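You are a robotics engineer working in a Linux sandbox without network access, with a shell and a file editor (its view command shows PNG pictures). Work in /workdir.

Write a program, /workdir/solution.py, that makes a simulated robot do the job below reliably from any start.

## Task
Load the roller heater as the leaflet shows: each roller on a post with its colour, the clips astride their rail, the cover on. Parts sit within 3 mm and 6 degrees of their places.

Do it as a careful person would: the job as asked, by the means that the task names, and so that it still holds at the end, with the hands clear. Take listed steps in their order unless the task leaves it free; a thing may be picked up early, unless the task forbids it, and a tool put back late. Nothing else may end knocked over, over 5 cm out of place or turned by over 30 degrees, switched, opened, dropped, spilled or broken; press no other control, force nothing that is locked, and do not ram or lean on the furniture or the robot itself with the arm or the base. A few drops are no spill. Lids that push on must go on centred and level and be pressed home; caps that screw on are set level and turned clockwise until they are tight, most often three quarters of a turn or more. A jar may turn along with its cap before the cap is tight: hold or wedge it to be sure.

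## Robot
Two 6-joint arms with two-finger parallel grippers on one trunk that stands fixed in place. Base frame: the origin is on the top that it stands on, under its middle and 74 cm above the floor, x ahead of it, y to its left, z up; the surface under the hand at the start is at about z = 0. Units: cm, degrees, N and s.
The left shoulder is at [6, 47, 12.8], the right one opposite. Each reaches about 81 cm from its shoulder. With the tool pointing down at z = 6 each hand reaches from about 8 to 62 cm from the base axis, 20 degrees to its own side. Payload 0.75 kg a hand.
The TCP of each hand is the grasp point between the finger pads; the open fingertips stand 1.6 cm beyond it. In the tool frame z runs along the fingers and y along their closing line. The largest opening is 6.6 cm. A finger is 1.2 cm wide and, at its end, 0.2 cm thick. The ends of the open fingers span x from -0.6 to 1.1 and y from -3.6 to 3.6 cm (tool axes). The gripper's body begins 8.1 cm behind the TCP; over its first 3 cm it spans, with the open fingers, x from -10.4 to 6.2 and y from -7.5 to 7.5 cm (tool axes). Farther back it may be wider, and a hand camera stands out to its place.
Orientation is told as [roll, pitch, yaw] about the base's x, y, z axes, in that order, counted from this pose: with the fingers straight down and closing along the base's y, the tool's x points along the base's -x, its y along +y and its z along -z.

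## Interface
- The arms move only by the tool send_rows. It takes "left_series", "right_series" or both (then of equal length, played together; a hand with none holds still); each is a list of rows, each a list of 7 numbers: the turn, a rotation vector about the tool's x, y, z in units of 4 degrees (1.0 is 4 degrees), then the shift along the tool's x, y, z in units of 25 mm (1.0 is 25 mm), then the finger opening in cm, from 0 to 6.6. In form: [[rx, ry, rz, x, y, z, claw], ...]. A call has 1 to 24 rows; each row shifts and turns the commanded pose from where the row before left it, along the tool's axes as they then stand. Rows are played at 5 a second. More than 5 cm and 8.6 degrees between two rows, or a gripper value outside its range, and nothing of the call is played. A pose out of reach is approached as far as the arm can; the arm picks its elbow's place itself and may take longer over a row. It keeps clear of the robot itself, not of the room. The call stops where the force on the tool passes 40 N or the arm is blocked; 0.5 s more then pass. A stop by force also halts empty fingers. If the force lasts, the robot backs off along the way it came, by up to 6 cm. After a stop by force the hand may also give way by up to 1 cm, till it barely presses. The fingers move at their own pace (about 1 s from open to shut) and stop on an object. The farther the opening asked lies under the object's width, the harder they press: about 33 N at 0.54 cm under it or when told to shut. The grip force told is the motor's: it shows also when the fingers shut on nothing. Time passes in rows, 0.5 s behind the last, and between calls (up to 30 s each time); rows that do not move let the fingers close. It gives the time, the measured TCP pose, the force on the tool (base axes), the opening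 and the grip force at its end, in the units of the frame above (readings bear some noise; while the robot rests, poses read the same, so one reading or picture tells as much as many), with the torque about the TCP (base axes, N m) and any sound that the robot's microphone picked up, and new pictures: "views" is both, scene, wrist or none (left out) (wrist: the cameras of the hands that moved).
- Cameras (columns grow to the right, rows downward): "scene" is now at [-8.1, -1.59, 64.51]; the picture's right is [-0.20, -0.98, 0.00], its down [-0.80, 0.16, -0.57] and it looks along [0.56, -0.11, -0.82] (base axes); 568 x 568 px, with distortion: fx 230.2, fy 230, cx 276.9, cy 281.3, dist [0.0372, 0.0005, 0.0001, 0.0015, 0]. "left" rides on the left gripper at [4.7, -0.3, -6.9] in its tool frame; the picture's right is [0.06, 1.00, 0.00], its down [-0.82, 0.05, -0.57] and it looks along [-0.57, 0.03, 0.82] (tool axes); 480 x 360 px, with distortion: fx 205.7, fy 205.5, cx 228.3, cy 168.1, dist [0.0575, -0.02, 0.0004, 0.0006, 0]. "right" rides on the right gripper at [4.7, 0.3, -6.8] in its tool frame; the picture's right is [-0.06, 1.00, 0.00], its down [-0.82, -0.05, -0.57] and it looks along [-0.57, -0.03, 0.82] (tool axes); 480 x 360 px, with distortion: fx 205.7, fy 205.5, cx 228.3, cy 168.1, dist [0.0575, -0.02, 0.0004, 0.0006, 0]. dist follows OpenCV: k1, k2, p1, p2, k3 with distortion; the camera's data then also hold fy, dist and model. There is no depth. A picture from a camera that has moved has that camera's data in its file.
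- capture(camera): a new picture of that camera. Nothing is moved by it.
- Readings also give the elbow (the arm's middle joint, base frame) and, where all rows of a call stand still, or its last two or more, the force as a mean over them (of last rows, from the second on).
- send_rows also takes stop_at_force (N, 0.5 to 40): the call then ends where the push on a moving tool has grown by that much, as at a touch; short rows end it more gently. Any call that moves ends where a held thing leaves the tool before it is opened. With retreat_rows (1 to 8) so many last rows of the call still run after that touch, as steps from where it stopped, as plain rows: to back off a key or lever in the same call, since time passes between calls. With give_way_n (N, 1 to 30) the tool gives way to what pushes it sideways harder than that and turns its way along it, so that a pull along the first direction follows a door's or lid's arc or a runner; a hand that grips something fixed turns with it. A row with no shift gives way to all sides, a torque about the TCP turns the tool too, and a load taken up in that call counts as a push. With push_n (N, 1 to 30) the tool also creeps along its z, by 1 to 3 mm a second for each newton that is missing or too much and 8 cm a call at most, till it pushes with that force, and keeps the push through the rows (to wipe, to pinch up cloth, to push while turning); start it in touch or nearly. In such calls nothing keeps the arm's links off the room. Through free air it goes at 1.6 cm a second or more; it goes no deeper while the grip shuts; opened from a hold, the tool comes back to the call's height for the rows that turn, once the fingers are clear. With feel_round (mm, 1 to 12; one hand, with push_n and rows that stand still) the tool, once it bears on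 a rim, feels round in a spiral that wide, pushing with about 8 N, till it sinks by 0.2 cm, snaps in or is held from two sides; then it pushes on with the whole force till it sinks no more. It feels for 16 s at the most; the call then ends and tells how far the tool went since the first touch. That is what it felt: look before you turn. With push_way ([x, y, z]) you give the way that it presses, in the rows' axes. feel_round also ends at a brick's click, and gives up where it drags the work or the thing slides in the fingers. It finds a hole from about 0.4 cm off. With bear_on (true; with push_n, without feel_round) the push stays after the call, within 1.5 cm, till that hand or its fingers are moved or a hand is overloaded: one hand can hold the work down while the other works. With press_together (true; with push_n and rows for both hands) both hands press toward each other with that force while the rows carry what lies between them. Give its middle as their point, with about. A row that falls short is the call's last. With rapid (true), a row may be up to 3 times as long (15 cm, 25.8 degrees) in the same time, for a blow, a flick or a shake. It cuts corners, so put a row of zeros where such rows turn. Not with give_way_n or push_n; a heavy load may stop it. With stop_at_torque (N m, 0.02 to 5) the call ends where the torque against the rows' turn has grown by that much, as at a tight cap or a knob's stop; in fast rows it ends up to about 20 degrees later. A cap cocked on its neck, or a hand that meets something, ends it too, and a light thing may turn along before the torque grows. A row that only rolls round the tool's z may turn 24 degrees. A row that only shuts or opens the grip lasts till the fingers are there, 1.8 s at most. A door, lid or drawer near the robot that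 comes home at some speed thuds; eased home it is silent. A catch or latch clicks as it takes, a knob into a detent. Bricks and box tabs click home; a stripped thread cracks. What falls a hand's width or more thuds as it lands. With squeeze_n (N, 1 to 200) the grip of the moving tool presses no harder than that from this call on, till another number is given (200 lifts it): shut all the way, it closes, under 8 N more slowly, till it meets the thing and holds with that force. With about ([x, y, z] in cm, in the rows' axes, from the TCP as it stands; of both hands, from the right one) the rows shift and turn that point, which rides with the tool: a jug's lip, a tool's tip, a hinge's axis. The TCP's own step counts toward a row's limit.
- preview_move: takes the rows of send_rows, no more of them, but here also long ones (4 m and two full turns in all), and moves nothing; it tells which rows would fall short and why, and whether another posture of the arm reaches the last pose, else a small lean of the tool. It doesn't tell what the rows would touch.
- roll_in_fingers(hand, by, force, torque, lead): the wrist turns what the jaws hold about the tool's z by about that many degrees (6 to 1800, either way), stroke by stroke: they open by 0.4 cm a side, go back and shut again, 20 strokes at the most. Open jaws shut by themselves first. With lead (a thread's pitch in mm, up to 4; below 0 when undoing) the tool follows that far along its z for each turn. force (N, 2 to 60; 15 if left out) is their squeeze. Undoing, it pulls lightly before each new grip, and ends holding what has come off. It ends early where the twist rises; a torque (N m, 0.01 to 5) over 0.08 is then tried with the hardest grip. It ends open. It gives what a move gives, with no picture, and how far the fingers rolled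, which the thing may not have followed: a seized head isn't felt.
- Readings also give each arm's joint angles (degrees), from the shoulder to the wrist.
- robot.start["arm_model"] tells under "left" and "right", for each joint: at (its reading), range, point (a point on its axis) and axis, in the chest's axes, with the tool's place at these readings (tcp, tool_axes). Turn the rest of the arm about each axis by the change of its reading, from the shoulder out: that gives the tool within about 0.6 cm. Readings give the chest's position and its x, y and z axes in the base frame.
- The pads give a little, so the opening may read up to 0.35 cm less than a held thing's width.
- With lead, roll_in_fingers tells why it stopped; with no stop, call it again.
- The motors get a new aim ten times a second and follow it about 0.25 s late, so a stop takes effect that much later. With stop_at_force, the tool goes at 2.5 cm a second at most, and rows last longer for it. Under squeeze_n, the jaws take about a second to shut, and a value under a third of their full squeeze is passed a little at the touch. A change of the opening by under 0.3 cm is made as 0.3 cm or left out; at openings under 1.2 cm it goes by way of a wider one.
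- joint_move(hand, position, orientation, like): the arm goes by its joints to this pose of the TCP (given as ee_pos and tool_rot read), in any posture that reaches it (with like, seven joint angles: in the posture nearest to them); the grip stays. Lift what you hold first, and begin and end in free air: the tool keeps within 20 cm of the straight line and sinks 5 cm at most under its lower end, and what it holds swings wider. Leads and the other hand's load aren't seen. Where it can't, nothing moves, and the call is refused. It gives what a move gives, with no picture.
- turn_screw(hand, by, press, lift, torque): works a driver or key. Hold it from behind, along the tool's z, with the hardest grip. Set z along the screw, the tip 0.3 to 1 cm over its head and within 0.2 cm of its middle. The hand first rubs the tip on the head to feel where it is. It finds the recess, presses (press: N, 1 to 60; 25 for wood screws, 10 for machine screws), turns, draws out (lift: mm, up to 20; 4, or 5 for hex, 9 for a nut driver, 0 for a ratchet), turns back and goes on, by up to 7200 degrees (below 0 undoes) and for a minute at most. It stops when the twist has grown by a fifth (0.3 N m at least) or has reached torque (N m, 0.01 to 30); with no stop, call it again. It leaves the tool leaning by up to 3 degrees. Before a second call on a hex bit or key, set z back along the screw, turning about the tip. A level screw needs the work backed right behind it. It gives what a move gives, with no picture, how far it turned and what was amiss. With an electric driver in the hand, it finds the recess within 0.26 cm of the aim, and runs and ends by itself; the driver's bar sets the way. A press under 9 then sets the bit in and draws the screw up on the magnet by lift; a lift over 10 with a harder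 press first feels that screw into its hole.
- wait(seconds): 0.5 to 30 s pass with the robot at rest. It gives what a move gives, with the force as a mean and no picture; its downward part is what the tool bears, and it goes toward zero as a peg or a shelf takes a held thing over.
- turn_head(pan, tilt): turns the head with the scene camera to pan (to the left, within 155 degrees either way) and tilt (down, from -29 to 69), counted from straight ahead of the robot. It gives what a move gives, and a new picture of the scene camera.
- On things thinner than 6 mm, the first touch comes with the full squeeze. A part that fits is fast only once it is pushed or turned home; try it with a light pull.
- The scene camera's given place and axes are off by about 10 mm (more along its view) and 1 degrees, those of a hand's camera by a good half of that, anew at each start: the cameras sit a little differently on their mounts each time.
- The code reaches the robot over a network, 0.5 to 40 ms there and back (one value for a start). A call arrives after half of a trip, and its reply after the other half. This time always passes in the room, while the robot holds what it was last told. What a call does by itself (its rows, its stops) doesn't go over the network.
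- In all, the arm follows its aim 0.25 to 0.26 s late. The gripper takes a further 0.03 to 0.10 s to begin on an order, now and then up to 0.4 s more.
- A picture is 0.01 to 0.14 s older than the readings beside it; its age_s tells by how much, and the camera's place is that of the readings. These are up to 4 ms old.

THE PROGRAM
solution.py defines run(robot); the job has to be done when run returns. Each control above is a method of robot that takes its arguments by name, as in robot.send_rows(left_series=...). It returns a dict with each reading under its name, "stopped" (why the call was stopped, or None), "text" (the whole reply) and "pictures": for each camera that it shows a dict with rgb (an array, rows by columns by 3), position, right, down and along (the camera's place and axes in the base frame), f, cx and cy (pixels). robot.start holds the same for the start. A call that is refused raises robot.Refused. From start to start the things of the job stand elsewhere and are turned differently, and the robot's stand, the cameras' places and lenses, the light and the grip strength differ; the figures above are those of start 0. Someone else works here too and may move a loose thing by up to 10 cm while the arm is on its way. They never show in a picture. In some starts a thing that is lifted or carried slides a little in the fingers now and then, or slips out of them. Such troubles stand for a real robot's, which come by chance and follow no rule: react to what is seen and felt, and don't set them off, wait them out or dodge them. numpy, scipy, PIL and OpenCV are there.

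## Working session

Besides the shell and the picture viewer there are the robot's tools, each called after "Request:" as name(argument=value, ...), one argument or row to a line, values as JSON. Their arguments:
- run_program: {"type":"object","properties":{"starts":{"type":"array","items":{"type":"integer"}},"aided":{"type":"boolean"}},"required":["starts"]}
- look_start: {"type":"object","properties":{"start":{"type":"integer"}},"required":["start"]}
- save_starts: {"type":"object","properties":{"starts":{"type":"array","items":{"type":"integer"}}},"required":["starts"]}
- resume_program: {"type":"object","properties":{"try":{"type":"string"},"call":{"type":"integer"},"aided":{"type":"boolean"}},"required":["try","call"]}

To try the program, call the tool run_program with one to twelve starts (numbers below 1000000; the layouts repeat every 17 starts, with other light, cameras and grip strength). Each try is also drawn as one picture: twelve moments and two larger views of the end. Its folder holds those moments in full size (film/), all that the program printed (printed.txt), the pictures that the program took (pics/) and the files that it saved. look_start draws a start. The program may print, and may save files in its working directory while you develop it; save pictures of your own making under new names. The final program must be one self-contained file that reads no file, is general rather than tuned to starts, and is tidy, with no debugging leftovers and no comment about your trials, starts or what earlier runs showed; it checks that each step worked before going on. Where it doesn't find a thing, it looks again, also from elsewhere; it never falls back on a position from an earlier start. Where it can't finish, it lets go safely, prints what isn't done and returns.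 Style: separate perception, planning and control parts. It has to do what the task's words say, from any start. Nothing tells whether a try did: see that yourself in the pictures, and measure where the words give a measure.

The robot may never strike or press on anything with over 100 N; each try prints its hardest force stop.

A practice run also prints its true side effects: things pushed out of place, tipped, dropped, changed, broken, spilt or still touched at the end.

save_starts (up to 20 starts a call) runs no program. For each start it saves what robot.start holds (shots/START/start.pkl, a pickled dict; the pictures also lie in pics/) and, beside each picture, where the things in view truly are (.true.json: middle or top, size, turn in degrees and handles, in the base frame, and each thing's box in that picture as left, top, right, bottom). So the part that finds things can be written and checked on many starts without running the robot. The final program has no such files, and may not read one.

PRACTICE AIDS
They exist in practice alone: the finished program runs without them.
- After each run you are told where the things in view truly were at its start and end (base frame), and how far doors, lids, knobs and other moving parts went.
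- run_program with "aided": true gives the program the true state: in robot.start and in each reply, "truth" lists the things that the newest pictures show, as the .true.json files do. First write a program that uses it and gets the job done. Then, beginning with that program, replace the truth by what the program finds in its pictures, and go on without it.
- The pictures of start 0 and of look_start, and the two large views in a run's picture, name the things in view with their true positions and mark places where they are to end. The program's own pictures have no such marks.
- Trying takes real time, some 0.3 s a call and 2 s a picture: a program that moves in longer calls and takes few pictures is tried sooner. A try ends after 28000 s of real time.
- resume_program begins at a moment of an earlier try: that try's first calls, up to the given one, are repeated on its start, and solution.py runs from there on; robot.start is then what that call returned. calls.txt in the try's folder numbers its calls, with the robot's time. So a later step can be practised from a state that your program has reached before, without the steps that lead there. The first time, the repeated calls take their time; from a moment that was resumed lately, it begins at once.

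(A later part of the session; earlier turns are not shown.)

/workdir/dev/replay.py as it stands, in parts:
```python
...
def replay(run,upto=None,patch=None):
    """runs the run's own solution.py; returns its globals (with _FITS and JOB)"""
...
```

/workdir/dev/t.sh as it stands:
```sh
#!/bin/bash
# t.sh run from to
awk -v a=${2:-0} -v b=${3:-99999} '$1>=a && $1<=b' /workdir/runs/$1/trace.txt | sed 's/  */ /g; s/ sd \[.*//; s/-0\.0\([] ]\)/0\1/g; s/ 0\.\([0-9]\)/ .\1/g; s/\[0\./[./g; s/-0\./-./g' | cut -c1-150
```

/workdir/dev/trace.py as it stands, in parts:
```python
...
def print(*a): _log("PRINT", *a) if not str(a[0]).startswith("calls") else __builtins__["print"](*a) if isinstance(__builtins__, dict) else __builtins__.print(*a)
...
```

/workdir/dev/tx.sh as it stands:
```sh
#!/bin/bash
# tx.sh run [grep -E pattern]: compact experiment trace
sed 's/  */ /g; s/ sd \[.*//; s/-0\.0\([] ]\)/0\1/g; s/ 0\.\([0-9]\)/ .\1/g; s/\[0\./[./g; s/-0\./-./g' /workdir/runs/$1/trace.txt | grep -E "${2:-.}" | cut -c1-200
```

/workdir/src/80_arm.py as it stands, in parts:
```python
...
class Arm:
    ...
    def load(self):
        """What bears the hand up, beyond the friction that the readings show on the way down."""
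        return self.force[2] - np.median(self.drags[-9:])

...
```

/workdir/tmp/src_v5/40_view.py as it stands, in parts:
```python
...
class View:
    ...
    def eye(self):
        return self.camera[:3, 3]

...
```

```bash
cd /workdir && dev/tx.sh 029_start61 'SEE|PLAN|AIM|STOP|pressed|Error|line|SITS|TRUE.*1.90' | cut -c1-200; dev/t.sh 029_start61 0 50 | cut -c1-130
```

```text
 0 PLAN ('right', 'clip', 'held', 'grasp', 0, 'pitch 16', 'slot', None, '[12.0 .0 .0]', 'tilt 0', 'cost 7.1')
 9 pressed to 4 N, left .45 miss [-.13 -.13] push 4 max 4
 12 PLAN ('right', 'clip', '[12.1 .1 1.8]', 'grasp', 1, 'pitch 8', 'slot', 11, '[10.4 -1.5 5.0]', 'tilt 0', 'cost 4.5')
 26 PLAN ('right', 'clip', 'held', 'grasp', 0, 'pitch 8', 'slot', 11, '[10.4 -1.5 5.0]', 'tilt 0', 'cost 4.1')
 28 AIM foot in seat [.03 .13 8.69] sidestep [.00 .00 .00]
 33 AIM foot in seat [.05 .20 3.33] sidestep [.00 .00 .00]
 47 SEE read [1.0 -.1 .4][-.06 .14 2.06] | [.9 .0 .6][-.07 .24 1.96] hand [-.2 .3 .1][-.01 .00 .01] F [12 17 9] P0
 54 pressed to 26 N, left .02 miss [.01 -.02] push 7 max 9
 55 SEE read [.6 0 .3][-.01 .01 1.38] | [2.1 -.2 1.1][-.01 .26 1.22] hand [1.4 -.1 .6][.03 .16 -.05] F [11 16 19] P7
 68 STOPPED stopped in row 1 (right hand): the force on the tool passed its limit at 40 N (the readings are from after the stop); the commanded pose is now the measured one
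 73 SITS 11 [5.6 .6 .8][-.02 .04 .59]
 89 STOPPED stopped in row 2 (right hand): the force on the tool passed its limit at 40 N (the readings are from after the stop); the commanded pose is now the measured one
 94 SITS 11 [-.4 .7 1.5][.02 .27 1.60]
 100 SITS 11 [4.8 .6 -.1][.08 .01 1.39]
 104 SITS 11 [.4 .2 1.3][.02 .28 1.59]
 108 SITS 11 [4.9 .2 -.5][.10 .01 1.48]
 108 PLAN ('right', 'clip', '[32.7 -22.7 2.4]', 'grasp', 1, 'pitch 8', 'slot', 10, '[10.4 -4.5 5.0]', 'tilt 0', 'cost 3.3')
 124 PLAN ('right', 'clip', '[41.5 -13.6 2.4]', 'grasp', 1, 'pitch 8', 'slot', 10, '[10.4 -4.5 5.0]', 'tilt 0', 'cost 3.6')
 148 PLAN ('right', 'clip', '[42.0 -13.5 2.0]', 'grasp', 1, 'pitch 8', 'slot', 10, '[10.4 -4.5 5.0]', 'tilt 0', 'cost 4.2')
 162 PLAN ('right', 'clip', 'held', 'grasp', 0, 'pitch 8', 'slot', 10, '[10.4 -4.5 5.0]', 'tilt 0', 'cost 2.6')
 164 AIM foot in seat [.13 .96 8.78] sidestep [.00 .00 .00]
 169 AIM foot in seat [.00 .12 3.18] sidestep [.00 .00 .00]
 186 SEE read [2.0 -1.2 -.5][.05 .05 2.11] | [1.6 -.7 -.3][.03 .04 2.07] hand [-.3 .4 .1][-.01 -.03 .09] F [-8 -10 -1] P0
 197 pressed to 26 N, left .12 miss [.01 .07] push 16 max 18
 198 SEE read [1.0 -.9 -.2][.01 -.09 1.55] | [.4 -1.0 -.1][-.01 -.08 1.48] hand [-.6 -.2 .0][.00 -.03 .07] F [-1 -1 19] P16
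 202 pressed to 26 N, left .01 miss [-.01 .11] push 16 max 18
 209 STOPPED stopped in row 1 (right hand): the force on the tool passed its limit at 40 N (the readings are from after the stop); the commanded pose is now the measured one
 214 SITS 10 [-.1 -.5 -.3][-.00 -.15 .35]
 214 TRUE heater [30.2, .9, 4.8] -10.0 clip [39.6, -5.4, 6.9] 169.0 rel [-.05 -.07 1.90]
 241 SITS 10 [-.4 .4 -.3][-.01 -.26 .93]
 257 PLAN ('right', 'clip', 'held', 'grasp', 0, 'pitch 8', 'slot', 10, '[10.4 -4.5 5.0]', 'tilt 0', 'cost 5.1')
 259 AIM foot in seat [.17 .41 8.62] sidestep [.00 -.13 .00]
 264 AIM foot in seat [.01 .24 3.30] sidestep [.00 -.13 .00]
 276 SEE read [.7 -1.9 -.9][.07 -.17 2.00] | [.7 -1.5 -1.2][.02 -.20 1.95] hand [.1 .3 -.2][-.01 -.03 .08] F [-13 -16 -3] P0
 287 pressed to 26 N, left .10 miss [-.01 .08] push 17 max 17
 288 SEE read [.4 -1.9 -1.0][.04 -.22 1.54] | [-.1 -1.1 -1.1][-.04 -.28 1.53] hand [-.4 .7 -.1][-.02 -.07 .11] F [-7 -10 14] P17
 294 pressed to 26 N, left .23 miss [-.06 .06] push 22 max 22
 294 pressed to 26 N, left 1.38 miss [-.06 .06] push 22 max 22
 298 SITS 10 [-1.3 -.4 -1.0][-.01 -.31 .86]
 325 SITS 10 [-.4 .9 -.7][-.03 -.96 .85]
 339 STOPPED stopped in row 20 (right hand): the force on the tool passed its limit at 40 N (the readings are from after the stop); the commanded pose is now the measured one
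 344 SITS 10 [2.5 .6 .6][-.01 -.26 1.06]
 344 PLAN ('right', 'clip', '[32.9 -22.6 2.4]', 'grasp', 2, 'pitch 16', 'slot', 12, '[10.4 1.5 5.0]', 'tilt 0', 'cost 8.0')
 358 PLAN ('right', 'clip', 'held', 'grasp', 0, 'pitch 16', 'slot', 12, '[10.4 1.5 5.0]', 'tilt 0', 'cost 4.9')
 366 PLAN ('right', 'clip', 'held', 'grasp', 0, 'pitch 16', 'slot', 12, '[10.4 1.5 5.0]', 'tilt 0', 'cost 5.3')
 369 AIM foot in seat [-.14 .11 8.79] sidestep [.00 .00 .00]
 377 AIM foot in seat [.06 .40 3.72] sidestep [.00 .00 .00]
 380 AIM foot in seat [.29 -.12 4.74] sidestep [.00 .00 .00]
 385 AIM foot in seat [.03 .44 3.46] sidestep [.00 .00 .00]
 387 AIM foot in seat [-.10 -.06 4.80] sidestep [.00 .00 .00]
 390 AIM foot in seat [.05 -.09 3.66] sidestep [.00 .00 .00]
 409 SEE read [2.7 -.8 -.3][.08 .15 3.54] | [1.5 -.8 -.2][.03 .13 3.47] hand [-1.1 -.1 -.1][.00 -.08 .01] F [-9 -8 11] P0
 425 STOPPED stopped in row 1 (right hand): the force on the tool passed its limit at 40 N (the readings are from after the stop); the commanded pose is now the measured one
 428 PLAN ('right', 'clip', 'held', 'grasp', 0, 'pitch 15', 'slot', None, '[12.0 2.0 .0]', 'tilt 0', 'cost 8.2')
 435 pressed to 4 N, left 3.17 miss [.07 -.30] push 6 max 6
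 438 PLAN ('left', 'clip', '[11.8 2.3 4.5]', 'grasp', 2, 'pitch 16', 'slot', 12, '[10.4 1.5 5.0]', 'tilt 0', 'cost 2.4')
 453 PLAN ('left', 'clip', 'held', 'grasp', 0, 'pitch 16', 'slot', 12, '[10.4 1.5 5.0]', 'tilt 0', 'cost 2.0')
 455 AIM foot in seat [.11 .26 8.58] sidestep [.00 .00 .00]
 459 AIM foot in seat [-.02 .11 3.31] sidestep [.00 .00 .00]
 476 SEE read [1.9 -.1 .0][-.02 .05 1.91] | [1.5 -.5 -.1][-.01 .07 1.92] hand [-.5 -.3 .0][-.00 .00 .01] F [12 -14 14] P0
 485 pressed to 26 N, left .09 miss [.03 .03] push 11 max 11
 486 SEE read [1.4 -.5 -.3][.03 .04 1.40] | [0 -.1 -.5][.01 -.03 1.45] hand [-1.4 .6 -.1][-.02 -.01 .00] F [-11 11 7] P11
 494 pressed to 26 N, left -.38 miss [.03 -.08] push 14 max 16
 500 pressed to 22 N, left .76 miss [-.01 -.07] push 24 max 24
 504 SITS 12 [-1.2 .3 -.4][-.03 -.11 .13]
 0 PLAN ('right', 'clip', 'held', 'grasp', 0, 'pitch 16', 'slot', None, '[12.0 .0 .0]', 'tilt 0', 'cost 7.1')
 0 PUT_DOWN
 1 go r [12.05 .06 13.74] miss [-.6 -.2 -.2] [-.05 -.06 -.24] b0.0 F [0 -18 -6] w 1.63
 2 held clip 83/105 s0.94 at [11.96 .13 13.89] yaw -89.5 tilt 1.1 d [.7 .3 .3][-.01 -.08 .13]
 3 go r [11.89 -.08 7.42] miss [-.4 .1 -.3] [.11 .08 -.57] b0.2 F [-1 3 4] w 1.63
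 4 go r [11.90 -.15 3.88] miss [0 -.2 .2] [.10 .15 .07] b0.9 F [-1 4 5] w 1.63
 5 go r [12.08 .03 2.20] miss [.3 .1 .1] [-.08 -.03 .15] b1.2 F [-1 3 5] w 1.63
 6 go r [12.03 .17 1.45] miss [-.2 .0 .2] [-.03 -.17 .05] b0.8 F [0 3 4] w 1.63
 7 go r [12.00 .20 .67] miss [.1 -.1 .2] [-.00 -.20 .08] b0.6 F [0 4 5] w 1.63
 8 go r [12.12 .06 -.05] miss [-.1 .1 -.3] [-.12 -.06 .02] b0.2 F [-0 4 5] w 1.63
 9 go r [12.13 .13 -.15] miss [-.4 .4 -.3] [-.13 -.13 -.45] b0.2 P0.0 F [1 6 16] w 1.63
 9 pressed to 4 N, left .45 miss [-.13 -.13] push 4 max 4
 10 go r [12.37 .13 4.00] miss [.0 .1 .0] [.02 -.02 .00] b0.1 F [0 -4 -2] w 1.63
 11 fingers 3.4299999999999997 -> 3.42
 12 go r [12.50 .31 14.53] miss [-.4 -.2 -.2] [.07 -.20 -.03] b0.0 F [0 -0 -8] w 3.42
 12 PLAN ('right', 'clip', '[12.1 .1 1.8]', 'grasp', 1, 'pitch 8', 'slot', 11, '[10.4 -1.5 5.0]', 'tilt 0', 'cost 4.5')
 12 PICK
 13 go r [10.39 .27 15.95] miss [-.6 .1 -.2] [-.00 -.15 -.13] b0.0 F [-0 0 -6] w 3.42
 14 find clip 114/138 s0.77 at [12.03 .16 -.20] yaw -91.1 tilt .2 d [.1 -.2 -1.5][-.03 -.07 -.05]
 15 go r [12.01 .41 16.04] miss [-.8 -.1 -.2] [.01 -.24 -.27] b0.0 F [-1 -16 -4] w 3.42
 16 go r [12.17 .29 11.21] miss [-.6 .0 0] [-.14 -.13 -.43] b0.0 F [1 3 5] w 3.42
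 17 go r [12.14 .33 8.59] miss [-.3 -.1 .2] [-.12 -.16 .02] b0.3 F [0 4 5] w 3.42
 18 go r [11.99 .14 7.37] miss [.1 .2 -.1] [.03 .02 .05] b0.2 F [1 3 5] w 3.42
 19 go r [11.95 .09 6.61] miss [.1 .1 -.1] [.07 .08 .06] b0.2 F [1 4 5] w 3.42
 20 go r [11.97 .32 5.83] miss [.0 .0 0] [.05 -.15 .14] b0.3 F [-0 3 4] w 3.42
 21 find clip 94/128 s0.77 at [12.12 .16 -.20] yaw -89.7 tilt .0 d [.0 0 1.4][.00 .10 .00]
 22 go r [11.99 .17 4.82] miss [-.1 0 .4] [.13 -.01 .04] b-.1 F [-1 1 4] w 3.42
 23 go r [12.08 .13 4.15] miss [-.1 -.1 -.3] [.05 .04 -.03] b-.1 F [-1 4 4] w 3.42
 24 go r [12.06 .07 3.66] miss [.3 -.2 -.1] [.07 .09 -.06] b0.1 F [-1 2 4] w 3.42
 25 fingers .0 -> 1.62
 26 go r [12.06 .27 13.54] miss [-.2 -.1 .1] [.06 -.11 -.03] b0.0 F [-0 -1 -7] w 1.62
 26 PLAN ('right', 'clip', 'held', 'grasp', 0, 'pitch 8', 'slot', 11, '[10.4 -1.5 5.0]', 'tilt 0', 'cost 4.1')
 26 SEAT
 27 go r [40.69 -.95 13.74] miss [-.4 .5 .1] [-.04 -.12 -.24] b0.0 F [-17 -21 -9] w 1.62
 28 held clip 82/96 s0.89 at [40.67 -.88 13.80] yaw -7.9 tilt 2.2 d [.3 .4 -.1][-.04 .05 .09]
 28 fit heater 167/178 s0.00 at [30.50 1.88 .13] yaw -7.7 tilt .1 d [.1 .1 .3][-.05 .02 .13]
 28 AIM foot in seat [.03 .13 8.69] sidestep [.00 .00 .00]
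 28 TRUE heater [30.2, 1.6, 4.8] -8.0 clip [40.3, -1.2, 15.6] -8.0 rel [-.01 .13 10.60]
 29 go r [40.75 -.90 11.30] miss [-.5 .2 .1] [-.14 -.10 -.19] b0.0 L[-.10 -.11 -.01] F [17 22 6] w 1.62
 30 go r [40.54 -1.15 9.79] miss [.2 0 -.1] [.08 .15 .20] b0.2 L[.01 1.01 -.11] F [-7 -8 -1] w 1.62
 31 go r [40.58 -1.01 8.95] miss [.1 -.1 -.1] [.03 .00 .13] b0.5 L[.01 .04 -.07] F [-15 -21 -7] w 1.62
 32 go r [40.70 -.89 8.39] miss [-.1 .1 -.1] [-.09 -.12 .02] b0.5 L[.01 -.60 -.08] F [-16 -21 -7] w 1.62
 33 held clip 76/96 s0.90 at [40.73 -.86 8.40] yaw -7.5 tilt 2.2 d [.5 .0 .1][.01 .00 .01]
 33 fit heater 85/96 s0.00 at [30.55 1.86 .08] yaw -7.9 tilt .1 d [.1 .0 -.2][.05 -.02 .08]
 33 AIM foot in seat [.05 .20 3.33] sidestep [.00 .00 .00]
 33 TRUE heater [30.2, 1.6, 4.8] -8.0 clip [40.3, -1.2, 10.2] -7.0 rel [-.01 .13 5.20]
 34 go r [40.67 -.95 8.25] miss [-.5 .2 0] [-.02 -.11 -.38] b0.1 L[-.02 .01 -.04] F [-2 -3 2] w 1.62
 35 go r [40.73 -1.09 8.10] miss [-.1 .3 .0] [-.08 .03 -.23] b0.5 L[-.00 .09 -.01] F [-1 -1 2] w 1.62
 36 go r [40.67 -1.04 8.00] miss [.0 .1 -.1] [-.03 -.02 .10] b0.7 L[.04 .13 -.08] F [1 0 2] w 1.62
 37 go r [40.42 -1.20 7.27] miss [.6 -.6 -.1] [.23 .14 .25] b0.7 L[.07 -.15 -.01] F [-10 -14 -2] w 1.62
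 38 go r [40.61 -.95 7.32] miss [-.2 0 .0] [.04 -.11 -.05] b0.3 L[.05 -.20 .09] F [-6 -6 -1] w 1.62
 39 go r [40.78 -.95 7.61] miss [-.3 .1 .1] [-.13 -.11 -.28] b0.2 L[-.09 -.83 .07] F [-6 -7 -6] w 1.62
 40 go r [40.84 -.96 7.72] miss [-.1 .5 .1] [-.19 -.10 -.12] b0 L[.06 -.27 .16] F [14 18 2] w 1.62
 41 go r [40.60 -1.18 7.80] miss [.1 .2 .1] [.04 .12 -.08] b-.1 L[.04 .67 .11] F [8 10 -2] w 1.62
 42 go r [40.59 -1.09 7.72] miss [.2 -.1 .2] [.06 .03 .08] b0.3 L[.05 .00 .21] F [-13 -16 -4] w 1.62
 43 go r [40.70 -.92 7.67] miss [.0 0 .0] [-.05 -.14 .05] b0.3 L[.05 -.97 .11] F [-16 -20 -5] w 1.62
 44 go r [40.76 -.87 7.66] miss [-.5 .4 .0] [-.11 -.19 -.64] b-.3 L[.05 -1.03 .12] F [-2 -4 2] w 1.62
 45 go r [40.80 -.80 7.23] miss [-.7 .3 -.2] [-.16 -.26 -.21] b-.2 L[-.07 -.39 -.34] F [3 4 5] w 1.62
 46 go r [40.62 -.90 7.06] miss [-.4 .0 .0] [.02 -.16 -.03] b-.1 L[.01 .16 .03] F [12 17 9] w 1.62
 47 SEE read [1.0 -.1 .4][-.06 .14 2.06] | [.9 .0 .6][-.07 .24 1.96] hand [-.2 .3 .1][-.01 .00 .01] F [12 17 9] P0
 48 go r [40.59 -.90 7.06] miss [-.6 .1 .0] [.05 -.16 -.25] b-.1 L[.03 .28 .05] F [9 13 7] w 1.62
 49 go r [40.58 -1.00 7.05] miss [-.3 .1 -.1] [.07 -.06 -.25] b-.1 P1.7 L[.04 .12 -.04] F [-9 -9 -1] w 1.62
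 50 go r [40.58 -1.03 7.06] miss [-.1 .1 .0] [.06 -.03 -.26] b-.1 P3.4 L[.08 .11 .11] F [4 8 9] w 1.62
```

```bash
cd /workdir && cat > tmp/j2.py <<'E'
import sys; sys.path.insert(0,'dev')
import replay, numpy as np, pickle, os
run,a,b=sys.argv[1],int(sys.argv[2]),int(sys.argv[3])
fn=f'tmp/j2_{run}.pkl'
if not os.path.exists(fn):
    rows=[]
    def patch(G):
        def after(o,s,*A,**k):
            n=len(G['_CALLS']); r=s.reading; T=G['forward_kinematics'](s.hand,s.q); J=[]
            for e in np.eye(6):
                T2=G['forward_kinematics'](s.hand,s.q+1e-3*e); 
                J.append(np.r_[(T2[:3,3]-T[:3,3])/100, G['to_twist'](T2@G['inverse'](T))[:3]]/np.radians(1e-3))
            tau=np.array(J)@np.r_[r[s.hand+'_wrist_force'],r[s.hand+'_ft_torque']]
            rows.append((n,s.hand,G['inverse_kinematics'](s.hand,s.command),s.q.copy(),-tau,s.pushes[-1],r['time_s'],np.array(r[s.hand+'_joint angles'])[[0,1,3,4,5,6]],s.command,T))
        G['_wrap'](G['Arm'],'play',after)
    replay.replay(run,None,patch); pickle.dump(rows,open(fn,'wb'))
rows=pickle.load(open(fn,'rb'))
f=lambda v:' '.join('%5.2f'%x for x in v); S=[1,2,4]; K=np.array([80,250,250,45,45,10])
for p,r in zip(rows,rows[1:]):
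    if a<=r[0]<=b: print(r[0],'%.1f'%(r[6]-p[6]),'q3 %.0f'%r[3][2],'dcmd',f((r[2]-p[2])[S]),'| dq',f((r[3]-p[3])[S]),'| lag',f((r[2]-r[3])[S]),'| tau',f(r[4][S]),'| rd-ik',f((r[7]-r[3])[S]),'P%.0f'%r[5])
E
python tmp/j2.py 029_start61 26 56
```

```text
26 3.3 q3 68 dcmd -8.35 -17.97 22.97 | dq -6.08 -17.08 22.53 | lag -2.56 -0.81  0.16 | tau -2.75 -1.79  0.19 | rd-ik  0.15 -0.19  0.05 P0
27 3.4 q3 30 dcmd 24.16 -38.50  7.44 | dq 21.63 -37.68  6.94 | lag -0.04 -1.63  0.66 | tau -3.77 -5.90 -5.24 | rd-ik  0.22 -0.31  0.21 P0
28 0.7 q3 30 dcmd  0.00  0.00  0.00 | dq  0.18 -0.27  0.15 | lag -0.21 -1.35  0.51 | tau -3.90 -5.86 -5.12 | rd-ik  0.24 -0.33  0.16 P0
29 0.9 q3 46 dcmd -8.52 17.24 -12.99 | dq -5.85 15.87 -12.29 | lag -2.89  0.01 -0.20 | tau  2.46  6.47  5.42 | rd-ik  0.19 -0.21  0.15 P0
30 0.8 q3 47 dcmd  3.80  0.08  0.47 | dq  0.87  1.12 -0.30 | lag  0.05 -1.03  0.57 | tau -0.26 -2.05 -1.88 | rd-ik  0.22 -0.33  0.15 P0
31 0.7 q3 46 dcmd  1.23 -1.26  0.26 | dq  1.37 -0.97  0.36 | lag -0.10 -1.33  0.47 | tau -3.59 -6.58 -4.86 | rd-ik  0.05  0.04 -0.01 P0
32 0.8 q3 45 dcmd  0.58 -0.03 -0.43 | dq  0.92 -0.64  0.03 | lag -0.44 -0.71  0.01 | tau -3.67 -6.79 -5.10 | rd-ik  0.13 -0.12  0.06 P0
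33 0.7 q3 45 dcmd  0.00  0.00  0.00 | dq  0.02 -0.03 -0.04 | lag -0.46 -0.68  0.05 | tau -3.35 -6.41 -4.87 | rd-ik  0.11 -0.19  0.10 P0
34 0.9 q3 45 dcmd  0.56 -0.09  0.75 | dq  0.13  0.01  0.21 | lag -0.04 -0.79  0.59 | tau  1.57  0.30 -0.43 | rd-ik  0.07 -0.20  0.08 P0
35 0.7 q3 45 dcmd  0.34 -0.01  0.12 | dq  0.09  0.08  0.09 | lag  0.21 -0.88  0.62 | tau  1.59  0.75  0.02 | rd-ik  0.18 -0.18  0.09 P0
36 0.8 q3 45 dcmd  0.02 -0.09  0.11 | dq  0.08  0.04 -0.07 | lag  0.15 -1.01  0.80 | tau  1.25  0.99  0.46 | rd-ik  0.10 -0.22  0.17 P0
37 0.7 q3 45 dcmd  0.56 -0.11  0.02 | dq  0.86 -0.28  0.77 | lag -0.16 -0.84  0.05 | tau -1.55 -4.10 -3.57 | rd-ik  0.14 -0.24  0.10 P0
38 0.8 q3 45 dcmd -0.63  0.15 -1.04 | dq  0.00 -0.05 -0.71 | lag -0.79 -0.64 -0.27 | tau -1.18 -2.36 -2.05 | rd-ik  0.14 -0.19  0.12 P0
39 0.8 q3 44 dcmd -1.33  0.11 -0.01 | dq  0.06 -0.63  0.35 | lag -2.18  0.11 -0.62 | tau -3.23 -3.41 -1.79 | rd-ik  0.08 -0.16  0.07 P0
40 0.7 q3 45 dcmd -1.30  0.58 -0.19 | dq -0.42  0.56 -0.52 | lag -3.06  0.13 -0.29 | tau  1.13  4.74  4.42 | rd-ik  0.20 -0.32  0.19 P0
41 0.8 q3 46 dcmd -0.15  0.19  0.79 | dq -0.61  0.94 -0.01 | lag -2.61 -0.62  0.51 | tau -0.94  1.85  2.65 | rd-ik  0.21 -0.36  0.20 P0
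42 0.7 q3 45 dcmd  2.76 -0.87  0.20 | dq  0.44 -0.67  0.41 | lag -0.29 -0.83  0.31 | tau -2.39 -5.16 -4.21 | rd-ik  0.16 -0.19  0.09 P0
43 0.8 q3 44 dcmd  0.02 -0.00 -0.53 | dq  0.58 -0.97  0.30 | lag -0.86  0.14 -0.53 | tau -3.18 -6.34 -4.97 | rd-ik  0.28 -0.32  0.19 P0
44 0.7 q3 44 dcmd  0.19  0.40 -0.63 | dq  0.05 -0.07 -0.12 | lag -0.72  0.61 -1.03 | tau  0.93 -0.44 -1.21 | rd-ik  0.23 -0.26  0.11 P0
45 0.8 q3 45 dcmd  0.07  0.72 -0.34 | dq  0.12  0.64 -0.82 | lag -0.76  0.69 -0.55 | tau  2.69  2.48  1.13 | rd-ik  0.01  0.00 -0.06 P0
46 0.7 q3 45 dcmd -0.30  0.28  1.11 | dq -0.14  0.56 -0.07 | lag -0.92  0.41  0.62 | tau  6.11  7.52  4.87 | rd-ik  0.15 -0.15  0.00 P0
47 0.8 q3 45 dcmd  0.00  0.00  0.00 | dq -0.04  0.08 -0.03 | lag -0.88  0.34  0.66 | tau  5.76  7.20  4.66 | rd-ik  0.19 -0.23  0.04 P0
48 0.7 q3 45 dcmd  0.57 -0.70  0.23 | dq -0.02  0.04 -0.02 | lag -0.30 -0.40  0.90 | tau  4.57  5.51  3.41 | rd-ik  0.21 -0.27  0.06 P0
49 0.8 q3 45 dcmd  0.34 -0.09  0.38 | dq  0.08 -0.16  0.35 | lag -0.03 -0.33  0.93 | tau -0.34 -2.14 -1.80 | rd-ik  0.14 -0.21  0.11 P2
50 0.7 q3 45 dcmd  0.24  0.10  0.03 | dq -0.01 -0.01  0.05 | lag  0.22 -0.22  0.91 | tau  5.31  4.70  2.13 | rd-ik  0.15 -0.10  0.05 P3
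51 0.8 q3 45 dcmd  0.24  0.12 -0.00 | dq -0.02  0.04 -0.01 | lag  0.48 -0.14  0.92 | tau  8.25  7.80  3.76 | rd-ik  0.07 -0.14  0.07 P5
52 0.7 q3 44 dcmd  0.25  0.09  0.03 | dq  0.37 -0.70  0.64 | lag  0.37  0.65  0.31 | tau  2.08 -1.34 -2.36 | rd-ik  0.10 -0.14  0.02 P7
53 0.7 q3 45 dcmd -0.37  1.20 -1.57 | dq -0.08  0.64 -0.68 | lag  0.08  1.22 -0.57 | tau 10.54  9.16  3.72 | rd-ik  0.08 -0.07  0.01 P9
54 0.8 q3 46 dcmd  0.61 -0.31  0.04 | dq -0.10  0.99 -0.98 | lag  0.79 -0.09  0.45 | tau 11.33  9.99  4.13 | rd-ik  0.18 -0.26  0.19 P9
55 0.7 q3 46 dcmd  0.00  0.00  0.00 | dq  0.00  0.02 -0.02 | lag  0.79 -0.11  0.47 | tau 10.85  9.42  3.80 | rd-ik  0.18 -0.18  0.11 P7
56 0.8 q3 45 dcmd  0.80 -1.27  1.69 | dq  0.58 -1.09  0.97 | lag  1.01 -0.29  1.19 | tau  3.63  0.93 -0.76 | rd-ik  0.10 -0.19  0.14 P7
```

```bash
cd /workdir; wc -l src/*.py tmp/src_v5/*.py; cat src/80_arm.py
```

```text
   165 src/10_geometry.py
    99 src/20_shape.py
   202 src/30_things.py
   186 src/40_view.py
    52 src/45_search.py
   196 src/50_find.py
    71 src/55_calib.py
   131 src/60_table.py
   265 src/70_plan.py
   230 src/80_arm.py
   450 src/90_job.py
   165 tmp/src_v5/10_geometry.py
    99 tmp/src_v5/20_shape.py
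   202 tmp/src_v5/30_things.py
   186 tmp/src_v5/40_view.py
    52 tmp/src_v5/45_search.py
   196 tmp/src_v5/50_find.py
    71 tmp/src_v5/55_calib.py
   131 tmp/src_v5/60_table.py
   265 tmp/src_v5/70_plan.py
   206 tmp/src_v5/80_arm.py
   435 tmp/src_v5/90_job.py
  4055 total
# =============================================================================
# Control
# =============================================================================

FIRM, SQUEEZE = 26.0, 28.0  # the hardest push and the grip, in newtons


class Setback(Exception):
    """A step did not work; the job takes stock before it goes on."""


def waypoints(start, end):
    """Poses from start to end, each within one row's limits of the one before."""
    change = to_twist(inverse(start) @ end)
    count = int(max(np.degrees(np.linalg.norm(change[:3])) / 8.2, np.linalg.norm(change[3:]) / 4.5)) + 1
    return [start @ from_twist(change * (k + 1) / count) for k in range(count)]


def row(start, end, opening):
    step = to_twist(inverse(start) @ end)
    return np.r_[np.degrees(step[:3]) / 4, step[3:] / 2.5, opening].tolist()


class Arm:
    """Brings one hand to true poses, learning on the way by how much each joint trails its command.

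    The bias corrects the sag and the friction that are expected, and is learnt in free air. In
    contact the soft joints serve as springs: thrust is the deflection that gives the push, and
    strain makes up for the rest of their lag but fades, so that the hand follows a guide.
    For the finest work the other joints are locked, and only the shoulder's lift and the wrist move.
    """

    FINE, COARSE = [1, 3, 4], [0, 2, 5]
    GAIN = np.array([0.7, 0.9, 0.7, 0.7, 0.7, 0.7])
    COMPLIANCE = 32.8 / np.array([80, 250, 250, 45, 45, 10])  # degrees that a joint gives way, per N cm / degree

    def __init__(self, robot, hand):
        self.robot, self.hand, self.opening = robot, hand, FULLY_OPEN
        reading = read_tool_pose(robot.start, hand)
        self.model = HandModel(hand, inverse(reading) @ read_camera_pose(robot.start["pictures"][hand]))
        self.read(robot.start)
        self.goal, self.heading, self.bias, self.drags = self.tool, np.zeros(6), np.zeros((2, 6)), [5.0]
        self.command = forward_kinematics(hand, self.q + self.trail())
        self.unload()

    @property
    def tool(self):
        return self.model.tool(self.q)

    @property
    def load(self):
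        """What bears the hand up, beyond the friction that the readings show on the way down."""
        return self.force[2] - np.median(self.drags[-9:])

    def read(self, reply):
        self.reading, self.q = reply, inverse_kinematics(self.hand, read_tool_pose(reply, self.hand))
        self.width, self.force = reply[self.hand + "_gripper_width"], np.array(reply[self.hand + "_wrist_force"])

    def unload(self):
        self.thrust, self.strain, self.pushes, self.locked = np.zeros(6), np.zeros(6), [0.0], None

    def lock(self, tool, point):
        """Keep the coarse joints as they are in that pose: their jerks would throw the point aside."""
        self.locked = self.model.joints(within_reach(self.model, tool, apply(tool, point)))
        self.heading[self.COARSE] = 0, 0.4, 0

    def slopes(self, point):
        """How that point of the tool moves with a degree of each joint."""
        return np.array([apply(self.model.tool(self.q + step) - self.tool, point) for step in np.eye(6)])

    def attainable(self, goal, point):
        """The goal, leant about that point of the tool where reach is short or joints are locked."""
        target = apply(goal, point)
        if self.locked is None:
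            return within_reach(self.model, goal, target)
        q, slopes = self.locked.copy(), self.slopes(point)[self.FINE]
        for _ in range(4):
            q[self.FINE] += np.linalg.solve(slopes.T, target - apply(self.model.tool(q), point))
        return self.model.tool(q)

    def trail(self):
        """By how much the joints trail through weight and friction."""
        reach = np.linalg.norm(self.goal[:2, 3] - shoulder(self.hand)[:2])
        sag, friction = self.bias + [[0, 0.25 - 0.035 * reach, -0.6, 0, -0.25, 0],
                                     [0.12, 0.42 + 0.014 * reach, 0.5, 0.1, 0.24, 0.15]]
        return sag + self.heading * friction

    def learn(self, lag):
        self.bias = self.bias + lag / 2 * [np.ones(6), self.heading]

    def play(self, commands, **options):
        """Send commanded poses as rows."""
        path = [self.command]
        for command in commands:
            path += waypoints(path[-1], command)
        for first in range(0, len(path) - 1, 24):
            piece = path[first:first + 25]
            rows = [row(start, end, self.opening) for start, end in zip(piece, piece[1:])]
            reply = self.robot.send_rows(**{self.hand + "_series": rows}, **options)
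            self.command = piece[-1]
            self.read(reply)
            if reply["stopped"] or "out of reach" in reply["text"]:
                self.resume_from(reply)
        astray = to_twist(inverse(self.command) @ read_tool_pose(reply, self.hand))
        if np.linalg.norm(astray[:3]) > np.radians(12) or np.linalg.norm(astray[3:]) > 7:
            self.resume_from(reply)
        return reply

    def resume_from(self, reply):
        self.command, self.goal, self.bias = read_tool_pose(reply, self.hand), self.tool, np.zeros((2, 6))
        self.unload()
        raise Setback(f"the {self.hand} arm stopped short: {reply['stopped'] or 'out of reach'}")

    def settle(self):
        """Command the very pose that is read: at the start and after a stop the command is known only roughly."""
        hand, reading = self.hand, self.reading
        with contextlib.suppress(self.robot.Refused):
            self.read(self.robot.joint_move(hand=hand, position=reading[hand + "_ee_pos"],
                                            orientation=reading[hand + "_tool_rot"],
                                            like=reading[hand + "_joint angles"]))
            self.command, self.goal = read_tool_pose(reading, hand), self.tool

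    def follow(self, goals, point):
        """Move that point of the tool through true poses. Returns the joints' lag."""
        commands, wanted = [], self.q
        for goal in goals:
            self.goal = self.attainable(goal, point)
            last, wanted = wanted, self.model.joints(self.goal)
            self.heading = np.clip(self.heading + 8 * (wanted - last), -1, 1)
            commands.append(forward_kinematics(self.hand, wanted + self.trail() + self.thrust + self.strain))
        self.play(commands)
        return self.GAIN * (wanted - self.q)

    def miss(self, goal, point):
        """The shift that would bring that point of the tool to where the goal has it."""
        return apply(goal, point) - apply(self.tool, point)

    def travel(self, goal, point=np.zeros(3)):
        """Swing over to a pose that is clear of everything."""
        self.bias = np.zeros((2, 6))
        self.learn(0.5 * self.follow(swing(self.model, self.goal, self.attainable(goal, point)), point))

    def lower(self, goal, point, within=0.15, way_up=Z):
        """Come down on the goal through free air, or until the hand meets something. Returns the height left."""
        for _ in range(16):
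            height = -self.miss(goal, point)[2]
            if height < within:
                break
            step = min(height, max(0.7, 0.55 * (height - 0.5)))
            lag = self.follow([shifted(goal, (height - step) * way_up)], point)
            if self.load > 6:
                break
            self.learn(lag)
            if height + self.miss(goal, point)[2] > 0.45:
                self.drags.append(self.force[2])
        return -self.miss(goal, point)[2]

    def centre(self, goal, point):
        """Bring that point of the tool exactly over its place at the goal."""
        for _ in range(6):
            miss = self.miss(goal, point)
            if np.linalg.norm(miss[:2]) < 0.04:
                break
            self.learn(self.follow([shifted(goal, -miss[2] * Z)], point))

    def press(self, goal, point, force):
        """Go down toward the goal along a guide, until it takes that force. Returns the height left."""
        slopes = self.slopes(point)[:, 2]
        give = self.COMPLIANCE * slopes
        high, low = (self.model.joints(self.attainable(shifted(goal, rise * Z), point)) for rise in (0.1, 0))
        for _ in range(40):
            height, push = -self.miss(goal, point)[2], self.pushes[-1]
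            if height < 0.12 or push > force or push > 15 and np.linalg.norm(self.force) > 36:
                break
            stride = np.interp(push, (2, 7), (0.7, 0.25)) if self.locked is None else 0.25
            target = shifted(goal, max(height - stride, 0) * Z)
            lag = self.follow([target], point)
            short = -self.miss(target, point)[2]
            self.pushes.append(max(push + 1.2 * short / (slopes @ give), 0))
            self.thrust = -self.pushes[-1] * give
            self.strain = 0.7 * self.strain + lag + self.GAIN * 10 * (high - low) * short
        return -self.miss(goal, point)[2]

    def relax(self):
        """Stop pressing, and stay where the hand has got to."""
        self.goal, self.heading = self.tool, np.zeros(6)
        self.unload()
        self.follow([self.goal], np.zeros(3))

    def rock_up(self, goal, point, axis):
        """Work a tight part up toward the goal by rocking it about that point. Returns the height left.

        A plain pull would lift the light thing that the part sits on.
        """
        rolls = [Rotation.from_rotvec(np.radians(angle) * axis).as_matrix() for angle in (2.5, *5 * (5, 0, -5, 0))]
        pull = 0.9
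        for _ in range(16):
            height = self.miss(goal, point)[2]
            if height < 0:
                break
            pulled = shifted(goal, (pull - height) * Z)
            self.follow([turned_about(pulled, R, apply(pulled, point)) for R in rolls], point)
            left = self.miss(goal, point)[2]
            self.strain += self.GAIN * (self.model.joints(shifted(goal, -left * Z)) - self.q)
            pull = np.clip(pull + 0.2 - (height - left), 0.6, 1.8)
        self.relax()
        return self.miss(goal, point)[2]

    def rise(self, height, point=np.zeros(3)):
        """Go straight up, gently at first, until that point of the tool is at the height."""
        start, self.locked = self.goal, None
        for _ in range(3):
            low = apply(self.tool, point)[2]
            if low > height - 0.5:
                return
            heights = np.r_[low + 0.1, low + 0.35, np.linspace(low, height, int((height - low) / 1.2) + 2)[1:]]
            self.learn(self.follow([shifted(start, rise * Z) for rise in heights - apply(start, point)[2]], point))

    def set_fingers(self, opening):
        self.opening = min(opening, FULLY_OPEN)
        self.play([self.command] * 2, squeeze_n=SQUEEZE)

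    def picture(self):
        return self.play([self.command], views="wrist")["pictures"][self.hand]

    def look(self):
        picture = self.picture()
        return self.model.view(picture, self.q, self.width)
```

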